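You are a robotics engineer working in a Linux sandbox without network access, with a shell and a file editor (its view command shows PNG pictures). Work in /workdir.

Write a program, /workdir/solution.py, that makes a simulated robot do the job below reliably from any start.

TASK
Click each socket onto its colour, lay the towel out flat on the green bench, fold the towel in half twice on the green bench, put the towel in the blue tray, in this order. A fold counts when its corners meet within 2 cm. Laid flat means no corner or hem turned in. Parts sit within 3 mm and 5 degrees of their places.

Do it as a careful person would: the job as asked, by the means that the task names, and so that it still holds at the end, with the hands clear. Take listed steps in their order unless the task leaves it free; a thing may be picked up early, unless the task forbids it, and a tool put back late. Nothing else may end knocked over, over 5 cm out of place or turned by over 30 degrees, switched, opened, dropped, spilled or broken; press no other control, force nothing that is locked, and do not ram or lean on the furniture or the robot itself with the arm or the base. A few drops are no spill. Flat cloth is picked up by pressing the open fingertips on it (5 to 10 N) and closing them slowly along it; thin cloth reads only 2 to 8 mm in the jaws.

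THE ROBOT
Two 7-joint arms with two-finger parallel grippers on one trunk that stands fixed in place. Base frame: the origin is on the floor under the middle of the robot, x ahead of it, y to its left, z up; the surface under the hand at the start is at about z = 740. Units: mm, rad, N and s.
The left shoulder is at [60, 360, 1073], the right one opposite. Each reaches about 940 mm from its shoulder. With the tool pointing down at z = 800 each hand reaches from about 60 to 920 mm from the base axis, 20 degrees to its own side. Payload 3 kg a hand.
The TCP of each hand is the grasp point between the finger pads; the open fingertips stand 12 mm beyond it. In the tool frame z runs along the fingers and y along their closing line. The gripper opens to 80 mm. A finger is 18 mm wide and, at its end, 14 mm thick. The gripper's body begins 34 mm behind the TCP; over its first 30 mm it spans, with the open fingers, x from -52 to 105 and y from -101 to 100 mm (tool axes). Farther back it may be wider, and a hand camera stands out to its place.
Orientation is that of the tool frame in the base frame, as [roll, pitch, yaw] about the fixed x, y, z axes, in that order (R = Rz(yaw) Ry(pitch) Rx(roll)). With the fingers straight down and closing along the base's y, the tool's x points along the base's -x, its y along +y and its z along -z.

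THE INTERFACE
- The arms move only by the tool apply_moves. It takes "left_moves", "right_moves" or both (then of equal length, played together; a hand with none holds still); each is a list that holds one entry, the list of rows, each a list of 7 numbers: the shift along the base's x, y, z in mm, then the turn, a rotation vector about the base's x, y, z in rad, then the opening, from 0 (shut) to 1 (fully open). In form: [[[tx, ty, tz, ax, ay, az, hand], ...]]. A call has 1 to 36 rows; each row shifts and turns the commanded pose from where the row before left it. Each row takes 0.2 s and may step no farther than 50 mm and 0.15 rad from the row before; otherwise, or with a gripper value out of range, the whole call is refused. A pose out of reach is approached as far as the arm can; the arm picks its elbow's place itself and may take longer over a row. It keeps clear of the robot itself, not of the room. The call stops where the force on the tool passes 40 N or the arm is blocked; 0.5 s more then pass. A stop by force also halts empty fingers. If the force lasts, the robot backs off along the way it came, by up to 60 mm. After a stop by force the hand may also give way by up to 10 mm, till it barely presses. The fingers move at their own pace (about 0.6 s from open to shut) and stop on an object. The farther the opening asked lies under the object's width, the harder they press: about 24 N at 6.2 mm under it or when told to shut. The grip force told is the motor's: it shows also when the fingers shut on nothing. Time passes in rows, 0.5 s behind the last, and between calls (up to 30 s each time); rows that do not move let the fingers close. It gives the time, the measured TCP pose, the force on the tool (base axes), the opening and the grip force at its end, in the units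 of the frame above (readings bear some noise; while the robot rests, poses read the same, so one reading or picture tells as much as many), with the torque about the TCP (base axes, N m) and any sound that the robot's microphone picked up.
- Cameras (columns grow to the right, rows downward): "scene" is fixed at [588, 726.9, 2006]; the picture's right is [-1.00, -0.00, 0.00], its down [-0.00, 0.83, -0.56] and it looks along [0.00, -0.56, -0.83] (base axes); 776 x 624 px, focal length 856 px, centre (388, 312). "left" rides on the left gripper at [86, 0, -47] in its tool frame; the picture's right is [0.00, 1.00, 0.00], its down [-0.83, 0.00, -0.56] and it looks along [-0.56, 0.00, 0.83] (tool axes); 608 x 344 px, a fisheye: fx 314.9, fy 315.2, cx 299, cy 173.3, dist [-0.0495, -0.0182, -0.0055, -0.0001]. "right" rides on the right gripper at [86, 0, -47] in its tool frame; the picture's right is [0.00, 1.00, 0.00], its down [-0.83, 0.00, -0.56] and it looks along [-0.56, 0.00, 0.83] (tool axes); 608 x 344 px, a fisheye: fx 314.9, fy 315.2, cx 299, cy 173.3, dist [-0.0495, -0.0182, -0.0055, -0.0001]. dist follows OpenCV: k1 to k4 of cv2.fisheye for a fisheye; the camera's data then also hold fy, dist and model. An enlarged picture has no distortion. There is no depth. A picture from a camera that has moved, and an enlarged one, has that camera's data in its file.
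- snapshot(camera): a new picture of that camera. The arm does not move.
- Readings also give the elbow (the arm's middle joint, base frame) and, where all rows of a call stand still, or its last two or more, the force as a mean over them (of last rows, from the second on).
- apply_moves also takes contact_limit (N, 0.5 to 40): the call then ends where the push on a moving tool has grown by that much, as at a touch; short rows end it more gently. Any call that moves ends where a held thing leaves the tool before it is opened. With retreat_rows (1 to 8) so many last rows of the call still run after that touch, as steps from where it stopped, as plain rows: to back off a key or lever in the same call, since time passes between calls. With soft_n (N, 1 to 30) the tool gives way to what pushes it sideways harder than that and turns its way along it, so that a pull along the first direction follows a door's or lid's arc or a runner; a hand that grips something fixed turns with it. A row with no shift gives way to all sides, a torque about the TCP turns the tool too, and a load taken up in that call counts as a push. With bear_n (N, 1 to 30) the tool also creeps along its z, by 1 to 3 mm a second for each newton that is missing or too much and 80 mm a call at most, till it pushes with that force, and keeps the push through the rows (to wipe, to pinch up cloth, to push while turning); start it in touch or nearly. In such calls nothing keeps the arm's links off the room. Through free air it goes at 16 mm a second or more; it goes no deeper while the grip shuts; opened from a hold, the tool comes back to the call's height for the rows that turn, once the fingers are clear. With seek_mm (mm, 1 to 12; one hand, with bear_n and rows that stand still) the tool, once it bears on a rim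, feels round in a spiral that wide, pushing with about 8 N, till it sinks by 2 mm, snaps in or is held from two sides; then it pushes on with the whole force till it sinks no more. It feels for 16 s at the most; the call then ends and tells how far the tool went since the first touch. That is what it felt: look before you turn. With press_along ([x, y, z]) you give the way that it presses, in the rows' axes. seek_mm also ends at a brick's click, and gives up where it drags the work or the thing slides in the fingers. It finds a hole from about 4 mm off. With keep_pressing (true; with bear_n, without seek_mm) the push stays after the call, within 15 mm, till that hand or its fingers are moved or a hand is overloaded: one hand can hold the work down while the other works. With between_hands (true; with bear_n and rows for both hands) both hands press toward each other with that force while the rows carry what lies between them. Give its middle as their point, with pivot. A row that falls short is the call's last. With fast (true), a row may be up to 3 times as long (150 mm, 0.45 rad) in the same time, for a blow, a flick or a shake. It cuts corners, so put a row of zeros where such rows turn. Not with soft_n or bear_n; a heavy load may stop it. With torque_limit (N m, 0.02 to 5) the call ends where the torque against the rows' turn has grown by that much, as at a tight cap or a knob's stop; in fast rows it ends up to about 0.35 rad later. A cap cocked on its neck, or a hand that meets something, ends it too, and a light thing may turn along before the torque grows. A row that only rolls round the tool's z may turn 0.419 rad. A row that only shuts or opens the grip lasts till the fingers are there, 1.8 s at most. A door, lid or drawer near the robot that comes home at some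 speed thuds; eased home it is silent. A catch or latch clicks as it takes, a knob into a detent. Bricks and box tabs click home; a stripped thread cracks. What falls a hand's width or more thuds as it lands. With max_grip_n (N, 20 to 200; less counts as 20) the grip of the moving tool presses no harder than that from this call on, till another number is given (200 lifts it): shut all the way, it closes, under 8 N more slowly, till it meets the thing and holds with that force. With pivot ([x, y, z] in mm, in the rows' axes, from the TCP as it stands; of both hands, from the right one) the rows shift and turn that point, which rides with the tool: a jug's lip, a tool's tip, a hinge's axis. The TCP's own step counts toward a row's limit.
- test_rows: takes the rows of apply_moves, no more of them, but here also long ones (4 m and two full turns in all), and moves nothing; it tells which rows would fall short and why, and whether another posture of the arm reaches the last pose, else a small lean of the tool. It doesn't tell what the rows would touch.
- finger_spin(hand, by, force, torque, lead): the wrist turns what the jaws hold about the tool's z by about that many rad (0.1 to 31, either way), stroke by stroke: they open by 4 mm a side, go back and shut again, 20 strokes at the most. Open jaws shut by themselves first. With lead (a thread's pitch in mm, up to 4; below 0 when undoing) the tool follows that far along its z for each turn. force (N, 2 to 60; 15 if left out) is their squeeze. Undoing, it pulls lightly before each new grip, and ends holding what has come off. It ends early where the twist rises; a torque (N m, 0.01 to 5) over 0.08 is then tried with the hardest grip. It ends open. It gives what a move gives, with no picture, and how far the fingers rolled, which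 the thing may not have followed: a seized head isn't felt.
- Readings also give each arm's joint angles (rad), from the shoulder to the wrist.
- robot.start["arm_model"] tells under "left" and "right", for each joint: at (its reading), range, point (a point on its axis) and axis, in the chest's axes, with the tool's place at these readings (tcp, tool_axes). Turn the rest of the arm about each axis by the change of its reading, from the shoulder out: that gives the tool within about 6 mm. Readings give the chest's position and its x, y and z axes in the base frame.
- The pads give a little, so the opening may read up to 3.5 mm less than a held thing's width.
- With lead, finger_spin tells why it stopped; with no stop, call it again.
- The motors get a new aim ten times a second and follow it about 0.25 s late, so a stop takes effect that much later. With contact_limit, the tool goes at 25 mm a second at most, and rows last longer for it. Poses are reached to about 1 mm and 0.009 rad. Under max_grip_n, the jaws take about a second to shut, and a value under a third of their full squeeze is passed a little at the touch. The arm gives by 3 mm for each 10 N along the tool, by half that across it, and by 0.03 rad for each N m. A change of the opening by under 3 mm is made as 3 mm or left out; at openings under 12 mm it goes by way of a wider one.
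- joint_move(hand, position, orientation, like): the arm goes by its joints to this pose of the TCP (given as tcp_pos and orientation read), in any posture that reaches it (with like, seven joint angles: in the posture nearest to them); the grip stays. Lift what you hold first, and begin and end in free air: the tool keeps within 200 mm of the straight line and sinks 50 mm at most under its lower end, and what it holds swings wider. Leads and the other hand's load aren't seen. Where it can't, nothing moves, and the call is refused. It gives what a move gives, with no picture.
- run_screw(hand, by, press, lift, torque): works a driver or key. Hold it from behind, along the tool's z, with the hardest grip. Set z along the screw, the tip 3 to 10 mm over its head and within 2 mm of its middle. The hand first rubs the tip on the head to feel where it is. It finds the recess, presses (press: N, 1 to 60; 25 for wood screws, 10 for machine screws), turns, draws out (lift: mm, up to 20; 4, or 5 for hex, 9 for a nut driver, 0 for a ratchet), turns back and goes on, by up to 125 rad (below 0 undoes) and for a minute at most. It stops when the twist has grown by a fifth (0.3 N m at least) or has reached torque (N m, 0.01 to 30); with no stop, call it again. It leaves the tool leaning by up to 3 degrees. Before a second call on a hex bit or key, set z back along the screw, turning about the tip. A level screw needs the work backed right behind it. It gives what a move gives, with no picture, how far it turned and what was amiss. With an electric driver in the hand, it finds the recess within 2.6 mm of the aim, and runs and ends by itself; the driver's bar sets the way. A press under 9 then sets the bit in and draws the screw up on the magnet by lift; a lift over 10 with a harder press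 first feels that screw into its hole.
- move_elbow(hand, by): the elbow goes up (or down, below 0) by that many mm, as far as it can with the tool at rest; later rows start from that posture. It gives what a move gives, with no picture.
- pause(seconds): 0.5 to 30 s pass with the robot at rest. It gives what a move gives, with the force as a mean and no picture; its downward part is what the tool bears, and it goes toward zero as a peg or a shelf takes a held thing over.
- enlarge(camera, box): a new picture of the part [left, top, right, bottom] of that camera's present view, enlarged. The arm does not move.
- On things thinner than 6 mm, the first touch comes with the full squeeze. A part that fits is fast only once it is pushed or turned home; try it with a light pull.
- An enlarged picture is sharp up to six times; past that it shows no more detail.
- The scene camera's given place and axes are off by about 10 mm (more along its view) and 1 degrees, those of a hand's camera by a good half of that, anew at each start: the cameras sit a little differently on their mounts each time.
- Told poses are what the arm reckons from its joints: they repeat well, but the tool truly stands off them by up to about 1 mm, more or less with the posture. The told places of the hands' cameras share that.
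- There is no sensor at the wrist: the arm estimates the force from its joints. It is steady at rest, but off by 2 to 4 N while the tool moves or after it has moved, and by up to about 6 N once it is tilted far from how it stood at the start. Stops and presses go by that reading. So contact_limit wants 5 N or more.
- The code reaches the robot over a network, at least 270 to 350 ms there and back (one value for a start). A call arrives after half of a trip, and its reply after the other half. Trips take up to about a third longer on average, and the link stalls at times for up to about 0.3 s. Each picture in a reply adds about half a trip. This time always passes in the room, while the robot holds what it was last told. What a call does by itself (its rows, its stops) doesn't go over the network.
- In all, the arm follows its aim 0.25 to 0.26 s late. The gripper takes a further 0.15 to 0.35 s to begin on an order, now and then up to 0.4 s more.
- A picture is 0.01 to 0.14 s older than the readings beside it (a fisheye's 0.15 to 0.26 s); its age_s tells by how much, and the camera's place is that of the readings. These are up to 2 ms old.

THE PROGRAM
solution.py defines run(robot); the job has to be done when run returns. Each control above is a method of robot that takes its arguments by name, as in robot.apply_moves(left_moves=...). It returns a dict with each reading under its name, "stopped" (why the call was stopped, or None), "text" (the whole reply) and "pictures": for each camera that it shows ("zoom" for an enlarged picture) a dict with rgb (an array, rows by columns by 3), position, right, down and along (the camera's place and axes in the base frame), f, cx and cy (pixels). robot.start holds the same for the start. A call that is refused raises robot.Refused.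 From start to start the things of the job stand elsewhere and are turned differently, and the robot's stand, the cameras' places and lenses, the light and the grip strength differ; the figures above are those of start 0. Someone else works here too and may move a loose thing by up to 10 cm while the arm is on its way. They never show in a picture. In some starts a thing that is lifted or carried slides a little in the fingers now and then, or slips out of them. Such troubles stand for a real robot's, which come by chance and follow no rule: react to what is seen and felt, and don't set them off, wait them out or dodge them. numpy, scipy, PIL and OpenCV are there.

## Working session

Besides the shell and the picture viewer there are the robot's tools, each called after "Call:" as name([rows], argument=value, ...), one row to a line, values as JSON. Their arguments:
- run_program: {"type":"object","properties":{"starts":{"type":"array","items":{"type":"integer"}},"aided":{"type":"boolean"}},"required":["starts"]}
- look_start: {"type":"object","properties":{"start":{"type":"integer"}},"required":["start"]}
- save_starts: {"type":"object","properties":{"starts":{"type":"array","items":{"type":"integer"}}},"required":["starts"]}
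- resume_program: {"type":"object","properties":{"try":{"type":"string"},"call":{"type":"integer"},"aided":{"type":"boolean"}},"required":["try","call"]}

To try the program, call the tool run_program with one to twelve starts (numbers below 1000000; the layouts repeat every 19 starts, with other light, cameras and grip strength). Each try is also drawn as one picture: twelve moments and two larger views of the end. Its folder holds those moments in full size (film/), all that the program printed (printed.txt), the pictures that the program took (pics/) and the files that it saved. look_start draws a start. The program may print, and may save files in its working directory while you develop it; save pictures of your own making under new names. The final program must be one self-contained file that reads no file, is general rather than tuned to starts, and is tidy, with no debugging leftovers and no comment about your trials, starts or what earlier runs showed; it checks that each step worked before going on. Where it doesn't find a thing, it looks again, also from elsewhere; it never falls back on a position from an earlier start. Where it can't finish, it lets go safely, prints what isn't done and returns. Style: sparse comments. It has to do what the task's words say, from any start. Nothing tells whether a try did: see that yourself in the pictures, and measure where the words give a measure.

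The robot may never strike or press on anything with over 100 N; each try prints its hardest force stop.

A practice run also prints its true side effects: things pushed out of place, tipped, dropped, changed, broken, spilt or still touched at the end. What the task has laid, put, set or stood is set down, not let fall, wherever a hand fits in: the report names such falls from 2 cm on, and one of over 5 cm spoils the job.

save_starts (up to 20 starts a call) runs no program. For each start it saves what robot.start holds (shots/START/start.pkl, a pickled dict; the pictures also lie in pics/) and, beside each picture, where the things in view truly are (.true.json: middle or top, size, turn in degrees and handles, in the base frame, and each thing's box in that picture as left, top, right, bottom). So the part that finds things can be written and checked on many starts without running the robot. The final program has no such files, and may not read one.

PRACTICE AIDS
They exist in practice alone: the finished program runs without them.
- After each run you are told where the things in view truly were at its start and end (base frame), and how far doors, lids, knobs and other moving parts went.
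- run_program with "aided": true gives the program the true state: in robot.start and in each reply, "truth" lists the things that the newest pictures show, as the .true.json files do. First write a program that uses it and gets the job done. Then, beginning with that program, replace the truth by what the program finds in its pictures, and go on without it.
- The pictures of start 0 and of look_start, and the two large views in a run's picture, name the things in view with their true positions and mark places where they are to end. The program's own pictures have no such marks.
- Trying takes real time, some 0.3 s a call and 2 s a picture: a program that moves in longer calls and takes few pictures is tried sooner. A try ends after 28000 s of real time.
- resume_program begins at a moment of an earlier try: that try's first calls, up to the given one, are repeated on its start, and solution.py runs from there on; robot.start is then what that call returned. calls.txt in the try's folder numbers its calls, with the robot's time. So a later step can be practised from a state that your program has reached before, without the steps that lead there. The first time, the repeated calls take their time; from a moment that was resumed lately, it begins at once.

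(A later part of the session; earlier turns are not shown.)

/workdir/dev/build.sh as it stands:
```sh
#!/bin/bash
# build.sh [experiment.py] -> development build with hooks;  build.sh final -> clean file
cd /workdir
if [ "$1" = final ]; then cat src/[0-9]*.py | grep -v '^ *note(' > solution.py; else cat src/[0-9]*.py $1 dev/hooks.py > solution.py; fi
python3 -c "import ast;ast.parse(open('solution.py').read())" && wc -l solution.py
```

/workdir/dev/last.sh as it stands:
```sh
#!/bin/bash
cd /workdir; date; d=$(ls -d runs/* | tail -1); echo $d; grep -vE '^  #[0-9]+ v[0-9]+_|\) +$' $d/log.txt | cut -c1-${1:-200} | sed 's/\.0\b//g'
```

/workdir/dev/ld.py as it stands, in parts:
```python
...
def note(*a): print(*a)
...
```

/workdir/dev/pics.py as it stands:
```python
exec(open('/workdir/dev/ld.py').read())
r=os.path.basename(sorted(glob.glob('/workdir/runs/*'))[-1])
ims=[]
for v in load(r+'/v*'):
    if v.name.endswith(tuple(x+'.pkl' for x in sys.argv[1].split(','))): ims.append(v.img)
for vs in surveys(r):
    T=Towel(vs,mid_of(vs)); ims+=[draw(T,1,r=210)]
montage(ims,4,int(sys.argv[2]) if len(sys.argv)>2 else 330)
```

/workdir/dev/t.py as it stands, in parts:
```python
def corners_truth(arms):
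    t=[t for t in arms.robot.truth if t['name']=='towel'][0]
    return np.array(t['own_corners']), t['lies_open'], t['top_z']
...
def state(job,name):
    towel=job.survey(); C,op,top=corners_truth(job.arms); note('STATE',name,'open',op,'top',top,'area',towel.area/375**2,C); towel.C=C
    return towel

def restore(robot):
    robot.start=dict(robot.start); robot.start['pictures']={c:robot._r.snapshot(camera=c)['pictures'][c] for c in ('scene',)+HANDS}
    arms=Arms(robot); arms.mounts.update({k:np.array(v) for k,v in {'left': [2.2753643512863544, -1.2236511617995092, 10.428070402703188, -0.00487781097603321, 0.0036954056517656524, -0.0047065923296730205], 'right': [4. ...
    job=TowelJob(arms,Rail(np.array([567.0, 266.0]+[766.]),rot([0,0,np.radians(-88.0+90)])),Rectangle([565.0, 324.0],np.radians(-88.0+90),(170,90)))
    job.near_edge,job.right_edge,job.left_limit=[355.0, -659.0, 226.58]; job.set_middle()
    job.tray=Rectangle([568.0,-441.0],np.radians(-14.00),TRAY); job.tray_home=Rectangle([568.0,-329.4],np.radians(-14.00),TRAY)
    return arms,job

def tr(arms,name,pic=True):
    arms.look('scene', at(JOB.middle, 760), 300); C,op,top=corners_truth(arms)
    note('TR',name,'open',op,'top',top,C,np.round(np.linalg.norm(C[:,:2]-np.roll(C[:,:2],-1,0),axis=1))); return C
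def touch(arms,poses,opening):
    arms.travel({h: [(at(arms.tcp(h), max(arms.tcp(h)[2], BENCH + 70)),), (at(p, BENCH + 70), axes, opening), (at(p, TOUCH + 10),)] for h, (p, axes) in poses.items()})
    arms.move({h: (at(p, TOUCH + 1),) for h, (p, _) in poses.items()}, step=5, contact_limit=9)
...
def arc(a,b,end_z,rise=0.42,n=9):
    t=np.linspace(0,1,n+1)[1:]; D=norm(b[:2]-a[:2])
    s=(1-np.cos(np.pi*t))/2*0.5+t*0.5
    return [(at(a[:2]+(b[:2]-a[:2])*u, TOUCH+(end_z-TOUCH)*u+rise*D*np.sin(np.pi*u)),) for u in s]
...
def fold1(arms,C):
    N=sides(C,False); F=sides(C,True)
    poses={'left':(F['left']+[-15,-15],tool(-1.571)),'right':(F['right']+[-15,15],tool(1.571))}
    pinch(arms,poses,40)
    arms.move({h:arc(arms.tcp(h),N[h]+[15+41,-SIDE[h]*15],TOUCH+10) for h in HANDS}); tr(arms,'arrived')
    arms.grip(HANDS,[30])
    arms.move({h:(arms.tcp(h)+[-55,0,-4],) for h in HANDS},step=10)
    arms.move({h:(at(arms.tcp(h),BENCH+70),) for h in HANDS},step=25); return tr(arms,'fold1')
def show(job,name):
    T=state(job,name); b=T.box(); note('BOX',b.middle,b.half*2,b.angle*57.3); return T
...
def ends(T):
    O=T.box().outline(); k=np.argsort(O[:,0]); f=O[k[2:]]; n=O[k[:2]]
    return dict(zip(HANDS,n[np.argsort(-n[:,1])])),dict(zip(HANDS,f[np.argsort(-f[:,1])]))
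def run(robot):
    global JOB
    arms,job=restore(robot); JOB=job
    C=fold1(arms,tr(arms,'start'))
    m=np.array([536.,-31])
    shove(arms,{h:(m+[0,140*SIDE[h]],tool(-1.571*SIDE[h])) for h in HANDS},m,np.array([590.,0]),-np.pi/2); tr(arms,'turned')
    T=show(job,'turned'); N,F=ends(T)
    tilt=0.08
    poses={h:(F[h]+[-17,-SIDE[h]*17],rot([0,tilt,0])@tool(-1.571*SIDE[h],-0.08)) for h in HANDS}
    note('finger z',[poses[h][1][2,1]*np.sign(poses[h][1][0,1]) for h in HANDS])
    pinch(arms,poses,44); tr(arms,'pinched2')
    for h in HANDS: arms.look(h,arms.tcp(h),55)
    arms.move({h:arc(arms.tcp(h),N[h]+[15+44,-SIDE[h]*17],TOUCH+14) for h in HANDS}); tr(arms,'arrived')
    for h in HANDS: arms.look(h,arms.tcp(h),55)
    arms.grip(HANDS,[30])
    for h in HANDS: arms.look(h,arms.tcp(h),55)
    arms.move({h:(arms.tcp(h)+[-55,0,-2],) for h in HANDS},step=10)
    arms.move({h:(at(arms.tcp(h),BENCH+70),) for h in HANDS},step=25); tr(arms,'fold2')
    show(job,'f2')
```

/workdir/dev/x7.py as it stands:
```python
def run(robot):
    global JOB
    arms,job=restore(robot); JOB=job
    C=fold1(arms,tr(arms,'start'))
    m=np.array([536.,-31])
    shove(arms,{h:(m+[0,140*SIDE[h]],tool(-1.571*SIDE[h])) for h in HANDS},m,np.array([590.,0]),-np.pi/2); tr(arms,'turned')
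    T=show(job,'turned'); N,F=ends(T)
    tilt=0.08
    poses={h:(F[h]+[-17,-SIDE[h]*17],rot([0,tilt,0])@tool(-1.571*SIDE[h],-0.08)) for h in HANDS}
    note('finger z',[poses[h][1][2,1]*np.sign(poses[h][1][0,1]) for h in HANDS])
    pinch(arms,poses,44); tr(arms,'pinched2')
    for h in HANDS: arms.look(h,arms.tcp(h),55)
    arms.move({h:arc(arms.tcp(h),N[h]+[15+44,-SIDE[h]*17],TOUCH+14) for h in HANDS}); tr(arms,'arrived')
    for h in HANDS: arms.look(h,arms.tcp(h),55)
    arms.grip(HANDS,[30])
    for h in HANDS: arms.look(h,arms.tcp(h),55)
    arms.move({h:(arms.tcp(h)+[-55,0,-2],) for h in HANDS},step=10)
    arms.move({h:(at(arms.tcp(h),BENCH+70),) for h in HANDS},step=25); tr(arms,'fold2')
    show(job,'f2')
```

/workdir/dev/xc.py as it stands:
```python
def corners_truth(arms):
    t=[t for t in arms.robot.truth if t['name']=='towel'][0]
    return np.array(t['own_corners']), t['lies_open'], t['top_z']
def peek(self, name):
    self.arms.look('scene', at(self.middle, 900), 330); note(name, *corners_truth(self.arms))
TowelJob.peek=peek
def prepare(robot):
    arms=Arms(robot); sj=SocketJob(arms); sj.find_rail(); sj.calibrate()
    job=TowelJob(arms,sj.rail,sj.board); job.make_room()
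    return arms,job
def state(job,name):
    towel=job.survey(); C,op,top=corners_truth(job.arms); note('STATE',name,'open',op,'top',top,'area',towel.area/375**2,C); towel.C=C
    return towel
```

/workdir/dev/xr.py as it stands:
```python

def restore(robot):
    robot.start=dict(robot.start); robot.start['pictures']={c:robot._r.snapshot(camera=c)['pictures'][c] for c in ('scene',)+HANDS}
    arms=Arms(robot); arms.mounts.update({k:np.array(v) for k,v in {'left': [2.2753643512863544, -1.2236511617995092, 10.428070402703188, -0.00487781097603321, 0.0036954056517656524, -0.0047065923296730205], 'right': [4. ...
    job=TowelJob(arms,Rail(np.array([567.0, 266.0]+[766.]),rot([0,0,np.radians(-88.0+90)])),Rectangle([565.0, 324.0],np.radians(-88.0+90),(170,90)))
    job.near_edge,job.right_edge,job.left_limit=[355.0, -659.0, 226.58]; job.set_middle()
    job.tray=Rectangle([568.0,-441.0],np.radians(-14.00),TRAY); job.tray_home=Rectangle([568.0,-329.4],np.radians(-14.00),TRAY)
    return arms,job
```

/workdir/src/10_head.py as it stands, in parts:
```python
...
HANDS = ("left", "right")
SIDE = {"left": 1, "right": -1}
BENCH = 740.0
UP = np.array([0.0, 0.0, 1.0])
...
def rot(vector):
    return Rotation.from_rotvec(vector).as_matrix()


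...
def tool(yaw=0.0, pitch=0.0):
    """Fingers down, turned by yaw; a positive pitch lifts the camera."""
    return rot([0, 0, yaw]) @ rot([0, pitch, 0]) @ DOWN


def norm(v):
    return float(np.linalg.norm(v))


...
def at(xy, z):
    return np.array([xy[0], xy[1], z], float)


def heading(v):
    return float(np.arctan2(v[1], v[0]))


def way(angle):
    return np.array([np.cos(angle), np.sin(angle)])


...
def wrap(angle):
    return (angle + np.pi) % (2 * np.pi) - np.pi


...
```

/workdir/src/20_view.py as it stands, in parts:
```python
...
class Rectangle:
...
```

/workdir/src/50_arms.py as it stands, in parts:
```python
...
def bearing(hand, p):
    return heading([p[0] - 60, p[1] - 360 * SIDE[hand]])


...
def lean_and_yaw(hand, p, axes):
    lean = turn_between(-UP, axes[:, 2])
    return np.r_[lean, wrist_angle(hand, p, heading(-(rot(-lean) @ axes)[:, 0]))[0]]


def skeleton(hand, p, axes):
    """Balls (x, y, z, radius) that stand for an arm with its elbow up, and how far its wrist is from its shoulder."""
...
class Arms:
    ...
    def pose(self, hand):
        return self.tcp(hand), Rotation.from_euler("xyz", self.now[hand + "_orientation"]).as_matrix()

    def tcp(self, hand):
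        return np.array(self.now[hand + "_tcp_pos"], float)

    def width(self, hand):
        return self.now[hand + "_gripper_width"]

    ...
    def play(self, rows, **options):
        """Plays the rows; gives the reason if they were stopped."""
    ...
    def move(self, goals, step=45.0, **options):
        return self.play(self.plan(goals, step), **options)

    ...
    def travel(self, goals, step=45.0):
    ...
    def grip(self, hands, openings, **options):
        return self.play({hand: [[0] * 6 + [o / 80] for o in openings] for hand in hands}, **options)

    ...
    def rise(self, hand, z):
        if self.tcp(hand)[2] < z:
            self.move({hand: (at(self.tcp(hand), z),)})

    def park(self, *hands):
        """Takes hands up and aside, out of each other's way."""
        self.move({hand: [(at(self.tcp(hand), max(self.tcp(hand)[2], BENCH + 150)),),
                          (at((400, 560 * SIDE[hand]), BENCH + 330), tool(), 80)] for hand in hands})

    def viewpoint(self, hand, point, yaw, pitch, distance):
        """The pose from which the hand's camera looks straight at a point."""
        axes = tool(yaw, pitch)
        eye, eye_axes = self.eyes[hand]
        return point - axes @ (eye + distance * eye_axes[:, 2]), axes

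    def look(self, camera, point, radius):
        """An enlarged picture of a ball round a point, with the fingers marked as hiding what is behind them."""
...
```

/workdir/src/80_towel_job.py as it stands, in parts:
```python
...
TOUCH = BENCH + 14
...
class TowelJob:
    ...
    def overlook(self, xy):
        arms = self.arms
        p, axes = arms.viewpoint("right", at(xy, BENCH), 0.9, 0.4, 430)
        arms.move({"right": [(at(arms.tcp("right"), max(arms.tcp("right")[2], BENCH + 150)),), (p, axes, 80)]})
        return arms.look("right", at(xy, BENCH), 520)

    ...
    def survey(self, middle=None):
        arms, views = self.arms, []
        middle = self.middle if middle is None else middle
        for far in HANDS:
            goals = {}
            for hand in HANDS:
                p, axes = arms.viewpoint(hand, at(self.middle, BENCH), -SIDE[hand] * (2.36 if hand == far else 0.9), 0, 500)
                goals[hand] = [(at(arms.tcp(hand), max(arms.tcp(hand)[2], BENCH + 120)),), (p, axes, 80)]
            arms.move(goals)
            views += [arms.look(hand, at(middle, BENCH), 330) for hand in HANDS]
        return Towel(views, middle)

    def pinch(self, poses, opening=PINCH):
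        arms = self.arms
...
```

```bash
cd /workdir; python3 - <<'E'
import re
s=open('src/50_arms.py').read()
s=s.replace('''    def viewpoint(self''','''    def straighten(self, hand):
        """Brings an arm whose elbow has wandered back to the upright posture; the hand has to be in free air."""
        p, axes = self.pose(hand)
        joints, side, aim = self.now[hand + "_joint angles"], SIDE[hand], bearing(hand, p)
        elbow = skeleton(hand, p, axes)[0][39, :3]
        if norm(elbow - self.now[hand + "_elbow"]) < 60 and abs(joints[2]) < 1.2:
            return
        lean = np.arctan2((elbow[:2] - [60, 360 * side]) @ way(aim), elbow[2] - 1073) - 0.255
        like = [-side * aim, lean, 0, joints[3], 0, np.pi - lean - joints[3], side * (lean_and_yaw(hand, p, axes)[3] - aim)]
        try:
            self.now = self.robot.joint_move(hand=hand, position=p.tolist(), orientation=self.now[hand + "_orientation"],
                                             like=[float(q) for q in like])
        except self.robot.Refused as refused:
            note("REFUSED", refused)
            self.now = self.robot.move_elbow(hand=hand, by=300)
        note("straightened", hand, np.array(joints), np.array(self.now[hand + "_joint angles"]), norm(elbow - self.now[hand + "_elbow"]))

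    def viewpoint(self''')
open('src/50_arms.py','w').write(s)
s=open('src/80_towel_job.py').read()
s=s.replace('''            views += [arms.look(hand, at(middle, BENCH), 330) for hand in HANDS]
''','''            views += [arms.look(hand, at(middle, BENCH), 330) for hand in HANDS]
        for hand in HANDS:
            arms.straighten(hand)
''')
open('src/80_towel_job.py','w').write(s)
s=open('dev/x7.py').read()
s=s.replace("    C=fold1(arms,tr(arms,'start'))","    state(job,'0'); C=fold1(arms,tr(arms,'start'))")
s=s.replace("m+[0,140*SIDE[h]],tool(-1.571*SIDE[h])) for h in HANDS},m,np.array([590.,0]),-np.pi/2)","m+[-50*SIDE[h],145*SIDE[h]],tool(-1.571*SIDE[h]+0.33)) for h in HANDS},m,np.array([590.,0]),-np.pi/2,opening=30)")
open('dev/x7.py','w').write(s)
E
cat dev/xc.py dev/xr.py dev/xp.py dev/x7.py > dev/t.py; dev/build.sh dev/t.py
```

```text
1530 solution.py
```

Call:
resume_program(try="017_start13", call=162, aided=true)

```text
start 13: the program ran to its end; ended at 447 s after 56 calls; force stops 0; side effects: towel tray was pushed out of place; picture: runs/021_start13/film.png
truly, at the start (base frame, mm): socket rail middle [567.0, 266.0, 763.0], turned -88.0 degrees; banded socket middle [473.0, 328.0, 768.0], turned -43.0 degrees; banded socket middle [581.0, 314.0, 768.0], turned -178.0 degrees; banded socket middle [732.0, 360.0, 768.0], turned -90.0 degrees; banded socket middle [666.0, 349.0, 768.0], turned 136.0 degrees; banded socket middle [592.0, 442.0, 750.0], turned -162.0 degrees; banded socket middle [548.0, 406.0, 768.0], turned 83.0 degrees; banded socket middle [673.0, 403.0, 768.0], turned -176.0 degrees; banded socket middle [487.0, 453.0, 754.0], turned -169.0 degrees; towel middle [610.0, -14.0, 761.0], its own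 corners [[638.0, -51.0, 741.0], [716.0, 42.0, 744.0], [564.0, 52.0, 741.0], [540.0, -132.0, 741.0]], 26% lying open; green bench top [770.0, -10.0, 740.0], turned -90.0 degrees; towel tray top [568.0, -329.0, 744.0], turned -104.0 degrees; blue tray middle [568.0, -329.0, 755.0], turned -104.0 degrees; socket board middle [565.0, 324.0, 746.0], turned -88.0 degrees
truly, at the end (base frame, mm): socket rail middle [567.0, 266.0, 763.0], turned -88.0 degrees; banded socket middle [473.0, 328.0, 768.0], turned -43.0 degrees; banded socket middle [611.0, 392.0, 768.0], turned -177.0 degrees; banded socket middle [732.0, 360.0, 768.0], turned -90.0 degrees; banded socket middle [666.0, 349.0, 768.0], turned 136.0 degrees; banded socket middle [592.0, 442.0, 750.0], turned -162.0 degrees; banded socket middle [548.0, 406.0, 768.0], turned 83.0 degrees; banded socket middle [673.0, 403.0, 768.0], turned -176.0 degrees; banded socket middle [487.0, 453.0, 754.0], turned -169.0 degrees; towel middle [511.0, -4.0, 745.0], its own corners [[396.0, 91.0, 741.0], [399.0, 84.0, 759.0], [439.0, 81.0, 755.0], [600.0, -22.0, 754.0]], 29% lying open; green bench top [770.0, -10.0, 740.0], turned -90.0 degrees; towel tray top [567.0, -441.0, 744.0], turned -104.0 degrees; socket board middle [565.0, 324.0, 746.0], turned -88.0 degrees
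```

```bash
cd /workdir; dev/last.sh; grep -E "bear_n|joint_move" $(ls -d runs/* | tail -1)/log.txt | cut -c1-250; python3 dev/pics.py run
```

```text
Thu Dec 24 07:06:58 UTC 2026
runs/021_start13
straightened left [-1.78,0.41,2.4,2.29,-0.3,1.17,-0.11] [0.54,-0.29,0,2.3,-0.01,1.13,-0.35] 0.93
straightened right [2.69,-0.69,-2.06,1.34,-0.6,1.46,-1.77] [0.26,0.44,0.03,1.38,-0.01,1.34,-2.08] 2.59
STATE 0 open 0.99 top 748.00 area 1.00 [[431,-217,741],[801,-214,741],[800,153,748],[431,153,741]]
TR start open 0.99 top 748.00 [[431,-217,741],[801,-214,741],[800,153,748],[431,153,741]] [370,367,369,370]
pinched (2.50 2.50)
TR arrived open 0.53 top 767.00 [[445,-217,741],[487,-217,749],[487,151,760],[444,155,741]] [42,368,43,372]
TR fold1 open 0.51 top 756.00 [[446,-218,741],[450,-217,754],[437,148,744],[436,154,741]] [4,365,6,372]
TR turned open 0.52 top 756.00 [[400,87,741],[402,84,754],[770,100,743],[775,102,741]] [4,368,5,375]
straightened right [0.83,0.54,-0.74,1.37,0.35,1.38,-2.26] [0.27,0.44,0.02,1.38,-0.01,1.34,-2.07] 2.09
STATE turned open 0.52 top 756.00 area 0.51 [[400,87,741],[402,84,754],[770,100,743],[775,102,741]]
BOX [590.8,5.7] [380.9,193.2] 2.35
finger z (-0.08 -0.08)
  #32 t=406 3 {'contact_limit': 9} (l [759.6,94,755.6] (-1 0 -1) 44.00 0) (r [768.2,-65.4,755.7] (0 0 2) 43.90 0) stopped in row 3 (right hand): the force on the tool changed by as much as was asked
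pinched (6.80 6.20)
TR pinched2 open 0.51 top 757.00 [[400,87,741],[401,84,754],[762,99,744],[766,103,741]] [3,361,6,366]
TR arrived open 0.29 top 767.00 [[396,90,741],[398,86,753],[455,82,759],[601,-20,748]] [4,57,178,233]
TR fold2 open 0.29 top 767.00 [[396,91,741],[399,84,759],[439,81,755],[600,-22,754]] [8,40,191,233]
STATE f2 open 0.29 top 767.00 area 0.28 [[396,91,741],[399,84,759],[439,81,755],[600,-22,754]]
BOX [498,-0.9] [208,197] -0.00
real time 183.67
  #7 t=354 joint_move {'hand': 'left', 'position': [456.4, 125.2, 1106.8], 'orientation': [3.13, 0.007, 2.253], 'like': [0.5347614308108412, -0.2939435004482379, 0.0, 2.288, 0.0, 1.1475361540380313, -0.353790647871309]} (l [456.2,125.0,1106.7] (-1 0 
  #8 t=359 joint_move {'hand': 'right', 'position': [720.5, -167.6, 1105.8], 'orientation': [3.135, 0.0, -0.778], 'like': [0.2834510620324458, 0.4356875482269479, 0.0, 1.344, 0.0, 1.361905105362845, -2.0801415915573473]} (r [720.0,-167.2,1106.0] (1 1
  #12 t=370 9 {'bear_n': 6} (l [785.9,137.6,753.3] (0 0 6) 2.50 34) (r [786.4,-198.9,753.9] (-1 0 6) 2.50 32)  
  #21 t=389 22 {'bear_n': 5} (l [735.7,50.5,754.6] (-1 3 5) 29.80 0) (r [445.3,-50.3,754.6] (0 -1 5) 29.40 0)  
  #30 t=401 joint_move {'hand': 'right', 'position': [719.2, -166.8, 1105.1], 'orientation': [3.135, 0.002, -0.782], 'like': [0.2850984664216953, 0.4325969220571311, 0.0, 1.37, 0.0, 1.3389957315326617, -2.0745007798477637]} (r [719.3,-167.3,1105.3] (
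  #33 t=422 10 {'bear_n': 6} (l [760.4,93.7,755.3] (0 0 6) 6.80 11) (r [768.8,-65.8,756.7] (1 1 6) 6.20 14)  
```

View /workdir/dev/v.png

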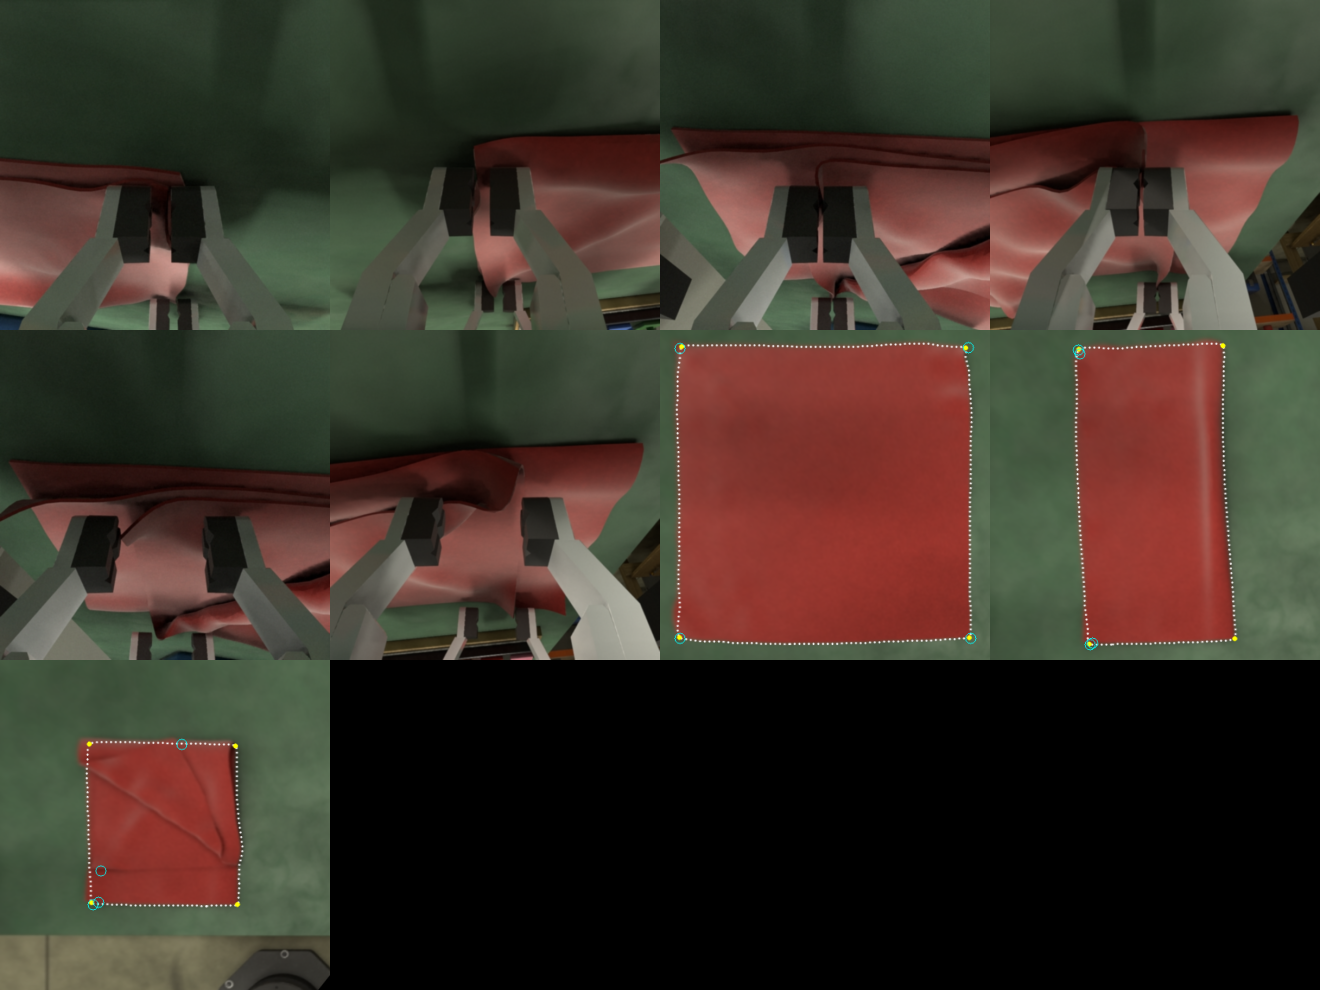

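```bash
cd /workdir; sed -n '/#31 /,/#45 /p' runs/021_start13/log.txt | grep -v ' v0' | cut -c1-200
```

```text
  #31 t=405 13  (l [760.3,91.9,764.7] (-1 0 -1) 44.00 0) (r [768.6,-65.7,765.9] (0 1 0) 44.00 0)  
  #32 t=406 3 {'contact_limit': 9} (l [759.6,94.0,755.6] (-1 0 -1) 44.00 0) (r [768.2,-65.4,755.7] (0 0 2) 43.90 0) stopped in row 3 (right hand): the force on the tool changed by as much as was asked
  #33 t=422 10 {'bear_n': 6} (l [760.4,93.7,755.3] (0 0 6) 6.80 11) (r [768.8,-65.8,756.7] (1 1 6) 6.20 14)  
  #34 t=423 4  (l [760.4,93.7,755.3] (0 0 6) 6.80 11) (r [768.8,-65.8,756.7] (1 1 6) 6.20 14)  
pinched (6.80 6.20)
TR pinched2 open 0.51 top 757.00 [[400.0,87.0,741.0],[401.0,84.0,754.0],[762.0,99.0,744.0],[766.0,103.0,741.0]] [3.0,361.0,6.0,366.0]
  #38 t=429 15  (l [455.4,77.2,766.8] (1 0 3) 1.80 33) (r [462.8,-81.3,767.9] (0 0 12) 2.00 33)  
TR arrived open 0.29 top 767.00 [[396.0,90.0,741.0],[398.0,86.0,753.0],[455.0,82.0,759.0],[601.0,-20.0,748.0]] [4.0,57.0,178.0,233.0]
  #42 t=432 1  (l [454.9,77.5,765.2] (0 0 -1) 29.80 0) (r [462.1,-80.9,768.9] (-1 0 0) 30.00 0)  
  #45 t=435 6  (l [399.4,77.3,763.4] (0 0 -2) 29.80 0) (r [407.6,-82.3,762.8] (1 0 1) 30.00 0)  
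```

```bash
cd /workdir; cat > dev/x8.py <<'E'
def run(robot):
    global JOB
    arms,job=restore(robot); JOB=job
    for h in HANDS: arms.rise(h,950)
    arms.move({h:(at([480,-30+SIDE[h]*170],1050),) for h in HANDS})
    for h in HANDS: arms.straighten(h)
    C=fold1(arms,tr(arms,'start'))
    for a,b,opening,tilt,force,yaw in ((36,18,40,0,6,0),(30,18,28,0,6,0),(15,18,40,0.03,6,0),(36,18,40,0,10,0),(14,36,40,0,6,1.571),(15,18,40,0.05,8,0),(30,18,36,0,6,0),(44,18,52,0,6,0)):
        k={h:np.argsort(-SIDE[h]*C[:,1])[:2] for h in HANDS}
        poses={h:(C[k[h],:2].mean(0)+[b,-SIDE[h]*a],rot([-SIDE[h]*tilt,0,0])@tool(-SIDE[h]*yaw)) for h in HANDS}
        note('##',a,b,opening,tilt,force,yaw)
        touch(arms,poses,opening)
        arms.grip(poses, [opening, *np.arange(opening, 0, -8), 0, 0, 0], bear_n=force)
        note('shut',[(arms.width(h),arms.now[h+'_grip_force'],arms.tcp(h)[2]) for h in HANDS],arms.now['clock'])
        arms.move({h:(arms.tcp(h)+[0,-SIDE[h]*8,45],) for h in HANDS},step=15)
        for h in HANDS: arms.look(h,arms.tcp(h),55)
        D=corners_truth(arms)[0]; note('lifted',[(arms.width(h),D[k[h],2]) for h in HANDS])
        arms.move({h:(at(poses[h][0],TOUCH+6),) for h in HANDS},step=15,contact_limit=9)
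        arms.grip(poses,[0,*np.arange(8,opening+1,8),opening],bear_n=4)
        arms.move({h:(at(arms.tcp(h),BENCH+70),) for h in poses},step=25); C=tr(arms,'after')
E
cat dev/xc.py dev/xr.py dev/xp.py dev/x8.py > dev/t.py; dev/build.sh dev/t.py
```

```text
1531 solution.py
```

Call:
resume_program(try="017_start13", call=162, aided=true)

```text
start 13: the program ran to its end; ended at 541 s after 99 calls; force stops 0; side effects: towel tray was pushed out of place; picture: runs/022_start13/film.png
truly, at the start (base frame, mm): socket rail middle [567.0, 266.0, 763.0], turned -88.0 degrees; banded socket middle [473.0, 328.0, 768.0], turned -43.0 degrees; banded socket middle [581.0, 314.0, 768.0], turned -178.0 degrees; banded socket middle [732.0, 360.0, 768.0], turned -90.0 degrees; banded socket middle [666.0, 349.0, 768.0], turned 136.0 degrees; banded socket middle [592.0, 442.0, 750.0], turned -162.0 degrees; banded socket middle [548.0, 406.0, 768.0], turned 83.0 degrees; banded socket middle [673.0, 403.0, 768.0], turned -176.0 degrees; banded socket middle [487.0, 453.0, 754.0], turned -169.0 degrees; towel middle [610.0, -14.0, 761.0], its own corners [[638.0, -51.0, 741.0], [716.0, 42.0, 744.0], [564.0, 52.0, 741.0], [540.0, -132.0, 741.0]], 26% lying open; green bench top [770.0, -10.0, 740.0], turned -90.0 degrees; towel tray top [568.0, -329.0, 744.0], turned -104.0 degrees; blue tray middle [568.0, -329.0, 755.0], turned -104.0 degrees; socket board middle [565.0, 324.0, 746.0], turned -88.0 degrees
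truly, at the end (base frame, mm): socket rail middle [567.0, 266.0, 763.0], turned -88.0 degrees; banded socket middle [473.0, 328.0, 768.0], turned -43.0 degrees; banded socket middle [611.0, 392.0, 768.0], turned -177.0 degrees; banded socket middle [732.0, 360.0, 768.0], turned -90.0 degrees; banded socket middle [666.0, 349.0, 768.0], turned 136.0 degrees; banded socket middle [592.0, 442.0, 750.0], turned -162.0 degrees; banded socket middle [548.0, 406.0, 768.0], turned 83.0 degrees; banded socket middle [673.0, 403.0, 768.0], turned -176.0 degrees; banded socket middle [487.0, 453.0, 754.0], turned -169.0 degrees; towel middle [511.0, -53.0, 743.0], its own corners [[429.0, -241.0, 741.0], [462.0, -220.0, 753.0], [430.0, 116.0, 749.0], [410.0, 124.0, 741.0]], 50% lying open; green bench top [770.0, -10.0, 740.0], turned -90.0 degrees; towel tray top [567.0, -441.0, 744.0], turned -104.0 degrees; blue tray middle [567.0, -441.0, 755.0], turned -104.0 degrees; socket board middle [565.0, 324.0, 746.0], turned -88.0 degrees
```

```bash
cd /workdir; dev/last.sh | grep -v '^  #'; python3 dev/pics.py run 300
```

```text
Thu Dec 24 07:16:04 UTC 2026
runs/022_start13
straightened left [-1.57,0.39,2.11,2.33,-0.38,1.05,0.78] [0.47,-0.2,0.01,2.35,0,0.98,0.48] 0.80
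straightened right [2.29,0.64,-2.04,2.38,0.62,1.17,-0.11] [0.36,-0.27,0,2.42,-0,1,0.38] 1.08
TR start open 0.99 top 748.00 [[431,-217,741],[801,-214,741],[800,153,748],[431,153,741]] [370,367,369,370]
pinched (2.30 2.50)
TR arrived open 0.52 top 766.00 [[446,-220,741],[486,-217,748],[487,141,763],[435,150,741]] [40,358,53,370]
TR fold1 open 0.52 top 761.00 [[447,-220,741],[451,-217,754],[436,118,743],[432,149,741]] [5,335,31,369]
## 36 18 40 0 6 0
shut ((2.50 32.80 756.10) (2.60 33.10 756.10)) 385.00
lifted ((2.40 [741,770]) (2.60 [741,769]))
TR after open 0.50 top 774.00 [[446,-224,741],[445,-186,743],[443,92,756],[431,139,741]] [38,278,49,363]
## 30 18 28 0 6 0
shut ((0.00 25.40 755.60) (3.40 12.30 759.80)) 401.60
lifted ((0.00 [741,746]) (3.40 [741,797]))
TR after open 0.51 top 771.00 [[434,-224,741],[448,-187,751],[446,117,747],[440,153,741]] [40,304,36,377]
## 15 18 40 0.03 6 0
shut ((2.10 33.00 755.60) (6.90 6.00 756.30)) 423.70
lifted ((2.10 [741,783]) (2.00 [741,785]))
TR after open 0.50 top 765.00 [[432,-216,741],[469,-188,756],[445,137,746],[438,147,741]] [46,326,12,363]
## 36 18 40 0 10 0
shut ((2.60 22.20 755.00) (14.40 27.60 754.60)) 446.30
lifted ((2.60 [741,770]) (13.80 [741,779]))
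TR after open 0.52 top 765.00 [[433,-220,741],[464,-185,743],[446,138,743],[434,152,741]] [47,324,18,372]
## 14 36 40 0 6 1.57
shut ((1.80 25.70 755.40) (2.50 32.90 755.30)) 468.30
lifted ((1.80 [741,762]) (2.50 [741,782]))
TR after open 0.50 top 781.00 [[432,-221,741],[476,-178,746],[443,147,743],[430,154,741]] [62,327,15,375]
## 15 18 40 0.05 8 0
shut ((6.10 5.00 756.10) (5.60 2.80 757.00)) 486.20
lifted ((3.20 [790,805]) (3.70 [741,800]))
TR after open 0.49 top 767.00 [[434,-234,741],[464,-215,759],[431,133,750],[426,136,741]] [36,350,6,370]
## 30 18 36 0 6 0
shut ((0.00 25.80 755.40) (2.50 32.90 754.90)) 507.50
lifted ((0.00 [741,752]) (2.50 [741,773]))
TR after open 0.49 top 760.00 [[428,-237,741],[463,-223,755],[428,113,748],[421,123,741]] [38,338,12,360]
## 44 18 52 0 6 0
shut ((2.90 8.60 755.10) (2.50 33.30 754.70)) 530.80
lifted ((2.80 [741,772]) (2.50 [741,779]))
TR after open 0.50 top 760.00 [[429,-241,741],[462,-220,753],[430,116,749],[410,124,741]] [39,338,22,365]
real time 466.74
```

```bash
cd /workdir; grep -n -B2 'TR fold1' runs/021_start13/log.txt | cut -c1-80; cat > dev/x8.py <<'E'
def trial(arms,C,specs):
    k={h:np.argsort(-SIDE[h]*C[:,1])[:2] for h in HANDS}; poses={}; ops={}
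    for h,(opening,tilt,diag,b) in zip(HANDS,specs):
        inward=way(-SIDE[h]*(np.pi/2-diag)); low=C[k[h]][C[k[h],2].argmin(),:2]
        p=low+inward*(opening/2-5)+(0 if diag else np.array([b,0]))
        poses[h]=(p,rot(tilt*np.cross(inward.tolist()+[0],UP))@tool(wrap(2*(heading(inward)+np.pi/2))/2)); ops[h]=opening
    note('##',specs,[poses[h][1][2,1]*np.sign(poses[h][1][1,1])*SIDE[h] for h in HANDS])
    arms.travel({h: [(at(arms.tcp(h), max(arms.tcp(h)[2], BENCH + 70)),), (at(p, BENCH + 70), axes, ops[h]), (at(p, TOUCH + 12),)] for h, (p, axes) in poses.items()})
    arms.move({h: (at(p, TOUCH + 3),) for h, (p, _) in poses.items()}, step=5, contact_limit=9)
    for fr in ([1,1,1,.92,.85,.77,.7,.62,.55],[.5,.42,.35,.28,.2,.12,.06,0,0,0]):
        arms.play({h:[[0]*6+[ops[h]*f/80] for f in fr] for h in HANDS},bear_n=FORCE)
        note('shut',[(arms.width(h),arms.now[h+'_grip_force'],arms.tcp(h)[2],arms.now[h+'_moment'][0]) for h in HANDS],arms.now['clock'])
        for h in HANDS: arms.look(h,arms.tcp(h),55)
    arms.move({h:(arms.tcp(h)+[0,-SIDE[h]*8,45],) for h in HANDS},step=15)
    tr(arms,'lifted'); D=corners_truth(arms)[0]; note('LIFTED',[(arms.width(h),D[k[h],2]) for h in HANDS])
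    arms.move({h:(at(poses[h][0],TOUCH+6),) for h in HANDS},step=15,contact_limit=9)
    arms.play({h:[[0]*6+[ops[h]*f/80] for f in np.linspace(0,1,8)] for h in HANDS},bear_n=4)
    arms.move({h:(at(arms.tcp(h),BENCH+70),) for h in poses},step=25); return tr(arms,'after')
FORCE=8
def run(robot):
    global JOB
    arms,job=restore(robot); JOB=job
    C=tr(arms,'start')
    for specs in (((70,0.045,0,20),(70,0.045,0.785,0)),((56,0.055,0.785,0),(56,0.055,0,20)),((70,0.03,0,20),(70,0.06,0,20))):
        C=trial(arms,C,specs)
E
cat dev/xc.py dev/xr.py dev/xp.py dev/x8.py > dev/t.py; dev/build.sh dev/t.py
```

```text
23-  #17 t=380 3  (l [430.7,138.2,810.2] (1 2 -2) 30.50 0) (r [431.3,-202.1,810.
24-  #18 v007_tr scene
25:TR fold1 open 0.51 top 756.00 [[446.0,-218.0,741.0],[450.0,-217.0,754.0],[437
1536 solution.py
```

Call:
resume_program(try="021_start13", call=183, aided=true)

```text
start 13: the program ran to its end; ended at 464 s after 46 calls; force stops 0; side effects: towel tray was pushed out of place; picture: runs/023_start13/film.png
truly, at the start (base frame, mm): socket rail middle [567.0, 266.0, 763.0], turned -88.0 degrees; banded socket middle [473.0, 328.0, 768.0], turned -43.0 degrees; banded socket middle [581.0, 314.0, 768.0], turned -178.0 degrees; banded socket middle [732.0, 360.0, 768.0], turned -90.0 degrees; banded socket middle [666.0, 349.0, 768.0], turned 136.0 degrees; banded socket middle [592.0, 442.0, 750.0], turned -162.0 degrees; banded socket middle [548.0, 406.0, 768.0], turned 83.0 degrees; banded socket middle [673.0, 403.0, 768.0], turned -176.0 degrees; banded socket middle [487.0, 453.0, 754.0], turned -169.0 degrees; towel middle [610.0, -14.0, 761.0], its own corners [[638.0, -51.0, 741.0], [716.0, 42.0, 744.0], [564.0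, 52.0, 741.0], [540.0, -132.0, 741.0]], 26% lying open; green bench top [770.0, -10.0, 740.0], turned -90.0 degrees; towel tray top [568.0, -329.0, 744.0], turned -104.0 degrees; blue tray middle [568.0, -329.0, 755.0], turned -104.0 degrees; socket board middle [565.0, 324.0, 746.0], turned -88.0 degrees
truly, at the end (base frame, mm): socket rail middle [567.0, 266.0, 763.0], turned -88.0 degrees; banded socket middle [473.0, 328.0, 768.0], turned -43.0 degrees; banded socket middle [611.0, 392.0, 768.0], turned -177.0 degrees; banded socket middle [732.0, 360.0, 768.0], turned -90.0 degrees; banded socket middle [666.0, 349.0, 768.0], turned 136.0 degrees; banded socket middle [592.0, 442.0, 750.0], turned -162.0 degrees; banded socket middle [548.0, 406.0, 768.0], turned 83.0 degrees; banded socket middle [673.0, 403.0, 768.0], turned -176.0 degrees; banded socket middle [487.0, 453.0, 754.0], turned -169.0 degrees; towel middle [502.0, -27.0, 743.0], its own corners [[417.0, -205.0, 748.0], [415.0, -189.0, 753.0], [412.0, 131.0, 743.0], [405.0, 135.0, 741.0]], 48% lying open; green bench top [770.0, -10.0, 740.0], turned -90.0 degrees; towel tray top [567.0, -441.0, 744.0], turned -104.0 degrees; socket board middle [565.0, 324.0, 746.0], turned -88.0 degrees; blue tray middle [567.0, -441.0, 755.0], turned -104.0 degrees
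```

```bash
cd /workdir; dev/last.sh | grep -v '^  #'; python3 dev/pics.py trial 330
```

```text
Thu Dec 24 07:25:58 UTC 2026
runs/023_start13
TR start open 0.51 top 756.00 [[446,-218,741],[450,-217,754],[437,148,744],[436,154,741]] [4,365,6,372]
## ((70 0.04 0 20) (70 0.04 0.79 0)) (-0.04 -0.04)
shut ((36.70 0.30 753.60 -0.27) (38.70 0.10 753.90 -0.14)) 397.40
shut ((14.50 26.00 755.00 -0.09) (2.90 33.30 754.40 -0.02)) 401.60
TR lifted open 0.41 top 809.00 [[460,-181,798],[468,-190,808],[445,118,798],[436,117,786]] [12,309,9,299]
LIFTED ((4.40 [786,798]) (2.80 [798,808]))
TR after open 0.48 top 767.00 [[430,-200,752],[438,-196,767],[442,138,741],[429,127,741]] [9,334,17,327]
## ((56 0.06 0.79 0) (56 0.06 0 20)) (-0.05 -0.05)
shut ((29.60 1.30 754.20 -0.17) (29.70 0.90 754.50 -0.06)) 419.90
shut ((5.10 25.70 754.70 -0.15) (2.80 24.70 754.80 0.16)) 424.00
TR lifted open 0.42 top 802.00 [[425,-179,757],[434,-169,787],[460,115,782],[445,102,765]] [13,285,20,282]
LIFTED ((4.90 [782,765]) (2.70 [757,787]))
TR after open 0.50 top 758.00 [[421,-206,755],[433,-197,753],[419,147,742],[413,139,741]] [15,344,10,345]
## ((70 0.03 0 20) (70 0.06 0 20)) (-0.03 -0.06)
shut ((38.70 0.00 754.90 0.01) (38.80 0.00 755.50 -0.36)) 449.20
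shut ((6.00 4.20 755.60 -0.23) (9.00 11.50 757.70 -0.20)) 452.80
TR lifted open 0.41 top 816.00 [[423,-170,775],[429,-167,801],[419,104,770],[414,100,766]] [7,271,6,270]
LIFTED ((4.40 [770,766]) (3.90 [775,801]))
TR after open 0.48 top 768.00 [[417,-205,748],[415,-189,753],[412,131,743],[405,135,741]] [16,320,8,340]
real time 338.16
```

View /workdir/dev/v.png

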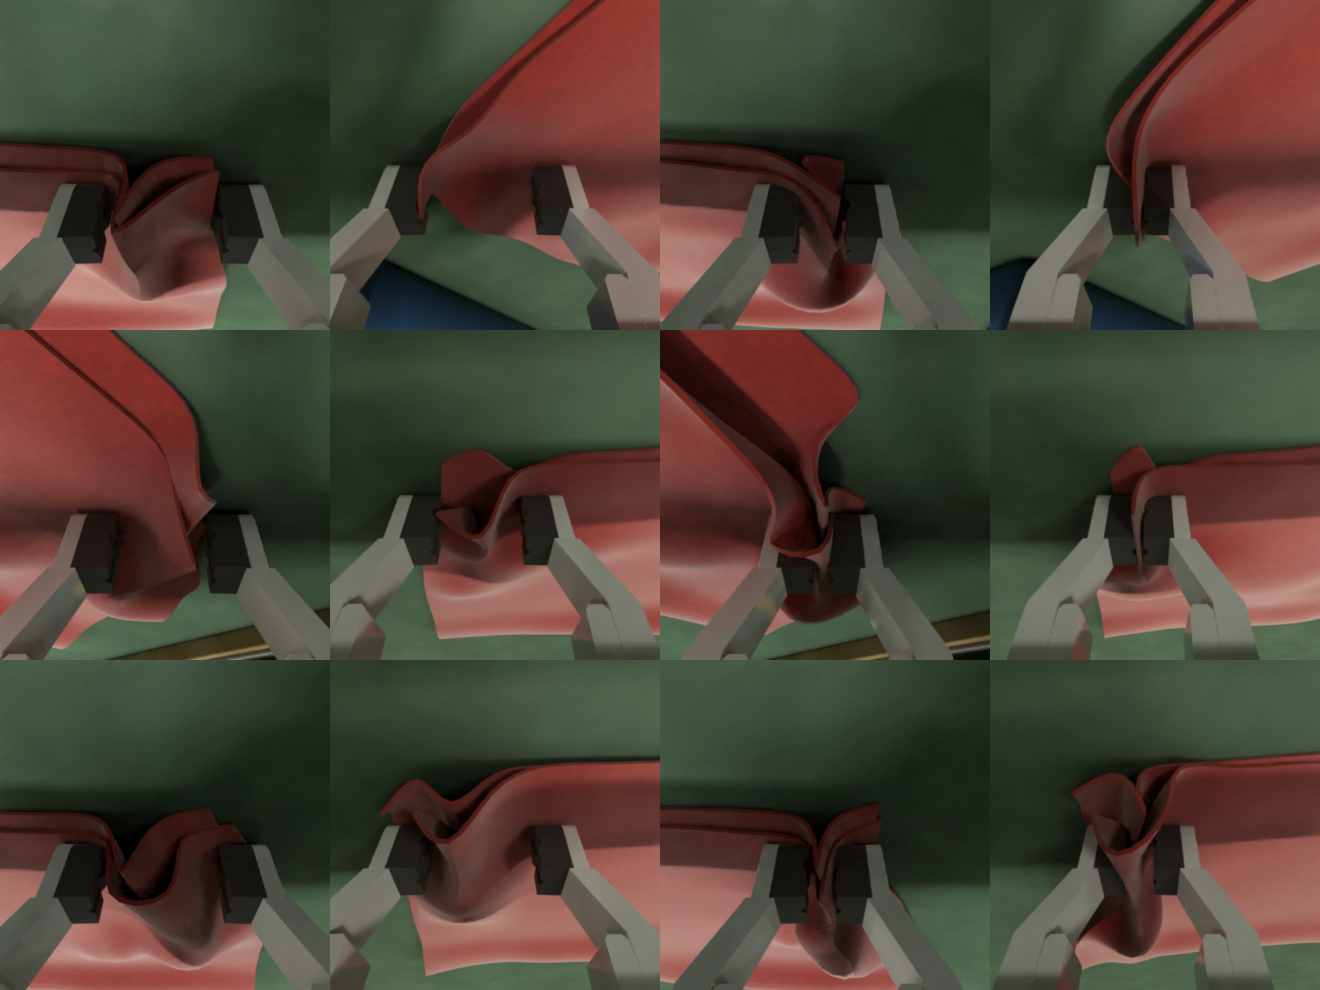

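```bash
cd /workdir; cat >> dev/xp.py <<'E'
def pinch2(arms,poses,opening,force=8):
    arms.travel({h: [(at(arms.tcp(h), max(arms.tcp(h)[2], BENCH + 70)),), (at(p, BENCH + 70), axes, opening), (at(p, TOUCH + 14),)] for h, (p, axes) in poses.items()})
    arms.move({h: (at(p, TOUCH + 3),) for h, (p, _) in poses.items()}, step=5, contact_limit=9)
    arms.grip(poses,[opening,opening,*np.arange(opening,0,-5),0,0,0],bear_n=force)
    note('shut',[(arms.width(h),arms.now[h+'_grip_force'],arms.tcp(h)[2]) for h in poses],arms.now['clock'])
def fold2(arms,job,T,opening=70,tilt=0.045,shift=20):
    N,F=ends(T); hem=opening-5
    poses={h:(F[h]+[5-opening/2,-SIDE[h]*20],rot([0,tilt,0])@tool(-1.571*SIDE[h],-0.08)) for h in HANDS}
    pinch2(arms,poses,opening); C=tr(arms,'pinched2'); s=C[C[:,0].argmin(),0]-N['left'][0]; note('shift',s)
    path={h:arc(arms.tcp(h),N[h]+[s+hem+8,-SIDE[h]*20],TOUCH+20) for h in HANDS}
    arms.move({h:p[:-1] for h,p in path.items()}); C=tr(arms,'near'); note([arms.width(h) for h in HANDS])
    for h in HANDS: arms.look(h,arms.tcp(h)+[-40,0,-40],110)
    s=C[C[:,0].argmin(),0]-N['left'][0]
    arms.move({h:(at(N[h]+[s+hem+8,-SIDE[h]*20],TOUCH+18),) for h in HANDS}); tr(arms,'arrived')
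    arms.grip(HANDS,[40])
    for h in HANDS: arms.look(h,arms.tcp(h),80)
    arms.move({h:(arms.tcp(h)+[-95,0,-2],) for h in HANDS},step=10)
    arms.move({h:(at(arms.tcp(h),BENCH+70),) for h in HANDS},step=25); return tr(arms,'fold2')
E
cat > dev/x7.py <<'E'
def run(robot):
    global JOB
    arms,job=restore(robot); JOB=job
    class T:
        box=lambda: Rectangle([590.8,5.7],0.041,[190.4,96.6])
    fold2(arms,job,T)
    T=show(job,'f2'); N,F=ends(T); arms.park('left')
    m=(F['left']+F['right'])/2
    pinch2(arms,{'right':(m+[-30,0],rot([0,0.08,0])@tool(1.571))},70); arms.look('right',arms.tcp('right'),100)
    p=arms.tcp('right'); arms.move({'right':[(p+[-20,0,60],),(p+[-50,0,190],)]}); tr(arms,'hang'); note(arms.width('right'))
    tray=job.tray; d=way(wrap(4*tray.angle)/4); ax=tool(heading(d)+1.571)
    arms.move({'right':(at(tray.middle-130*d,BENCH+200),ax)}); arms.look('scene',at(tray.middle,800),200)
    arms.move({'right':[(at(tray.middle-130*d,BENCH+160),),(at(tray.middle-20*d,BENCH+70),),(at(tray.middle+38*d,TOUCH+20),)]},step=20); arms.look('scene',at(tray.middle,800),200)
    arms.move({'right':(at(tray.middle+38*d,TOUCH+6),)},step=4,contact_limit=6)
    arms.grip(['right'],[0,*np.arange(8,71,8)],bear_n=4)
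    arms.move({'right':(at(arms.tcp('right'),BENCH+90),)},step=25)
    v=job.overlook(tray.middle); arms.look('right',at(tray.middle,745),170); tr(arms,'end')
E
cat dev/xc.py dev/xr.py dev/xp.py dev/x7.py > dev/t.py; dev/build.sh dev/t.py
```

```text
1546 solution.py
```

Call:
resume_program(try="021_start13", call=195, aided=true)

```text
start 13: the program ran to its end; ended at 477 s after 44 calls; force stops 0; side effects: towel tray was pushed out of place; picture: runs/024_start13/film.png
truly, at the start (base frame, mm): socket rail middle [567.0, 266.0, 763.0], turned -88.0 degrees; banded socket middle [473.0, 328.0, 768.0], turned -43.0 degrees; banded socket middle [581.0, 314.0, 768.0], turned -178.0 degrees; banded socket middle [732.0, 360.0, 768.0], turned -90.0 degrees; banded socket middle [666.0, 349.0, 768.0], turned 136.0 degrees; banded socket middle [592.0, 442.0, 750.0], turned -162.0 degrees; banded socket middle [548.0, 406.0, 768.0], turned 83.0 degrees; banded socket middle [673.0, 403.0, 768.0], turned -176.0 degrees; banded socket middle [487.0, 453.0, 754.0], turned -169.0 degrees; towel middle [610.0, -14.0, 761.0], its own corners [[638.0, -51.0, 741.0], [716.0, 42.0, 744.0], [564.0, 52.0, 741.0], [540.0, -132.0, 741.0]], 26% lying open; green bench top [770.0, -10.0, 740.0], turned -90.0 degrees; towel tray top [568.0, -329.0, 744.0], turned -104.0 degrees; blue tray middle [568.0, -329.0, 755.0], turned -104.0 degrees; socket board middle [565.0, 324.0, 746.0], turned -88.0 degrees
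truly, at the end (base frame, mm): socket rail middle [567.0, 266.0, 763.0], turned -88.0 degrees; banded socket middle [473.0, 328.0, 768.0], turned -43.0 degrees; banded socket middle [611.0, 392.0, 768.0], turned -177.0 degrees; banded socket middle [732.0, 360.0, 768.0], turned -90.0 degrees; banded socket middle [666.0, 349.0, 768.0], turned 136.0 degrees; banded socket middle [592.0, 442.0, 750.0], turned -162.0 degrees; banded socket middle [548.0, 406.0, 768.0], turned 83.0 degrees; banded socket middle [673.0, 403.0, 768.0], turned -176.0 degrees; banded socket middle [487.0, 453.0, 754.0], turned -169.0 degrees; towel middle [526.0, -423.0, 759.0], its own corners [[479.0, -319.0, 745.0], [430.0, -343.0, 765.0], [446.0, -351.0, 781.0], [489.0, -362.0, 800.0]], 22% lying open; green bench top [770.0, -10.0, 740.0], turned -90.0 degrees; towel tray top [567.0, -441.0, 744.0], turned -104.0 degrees; blue tray middle [567.0, -441.0, 755.0], turned -104.0 degrees; socket board middle [565.0, 324.0, 746.0], turned -88.0 degrees
```

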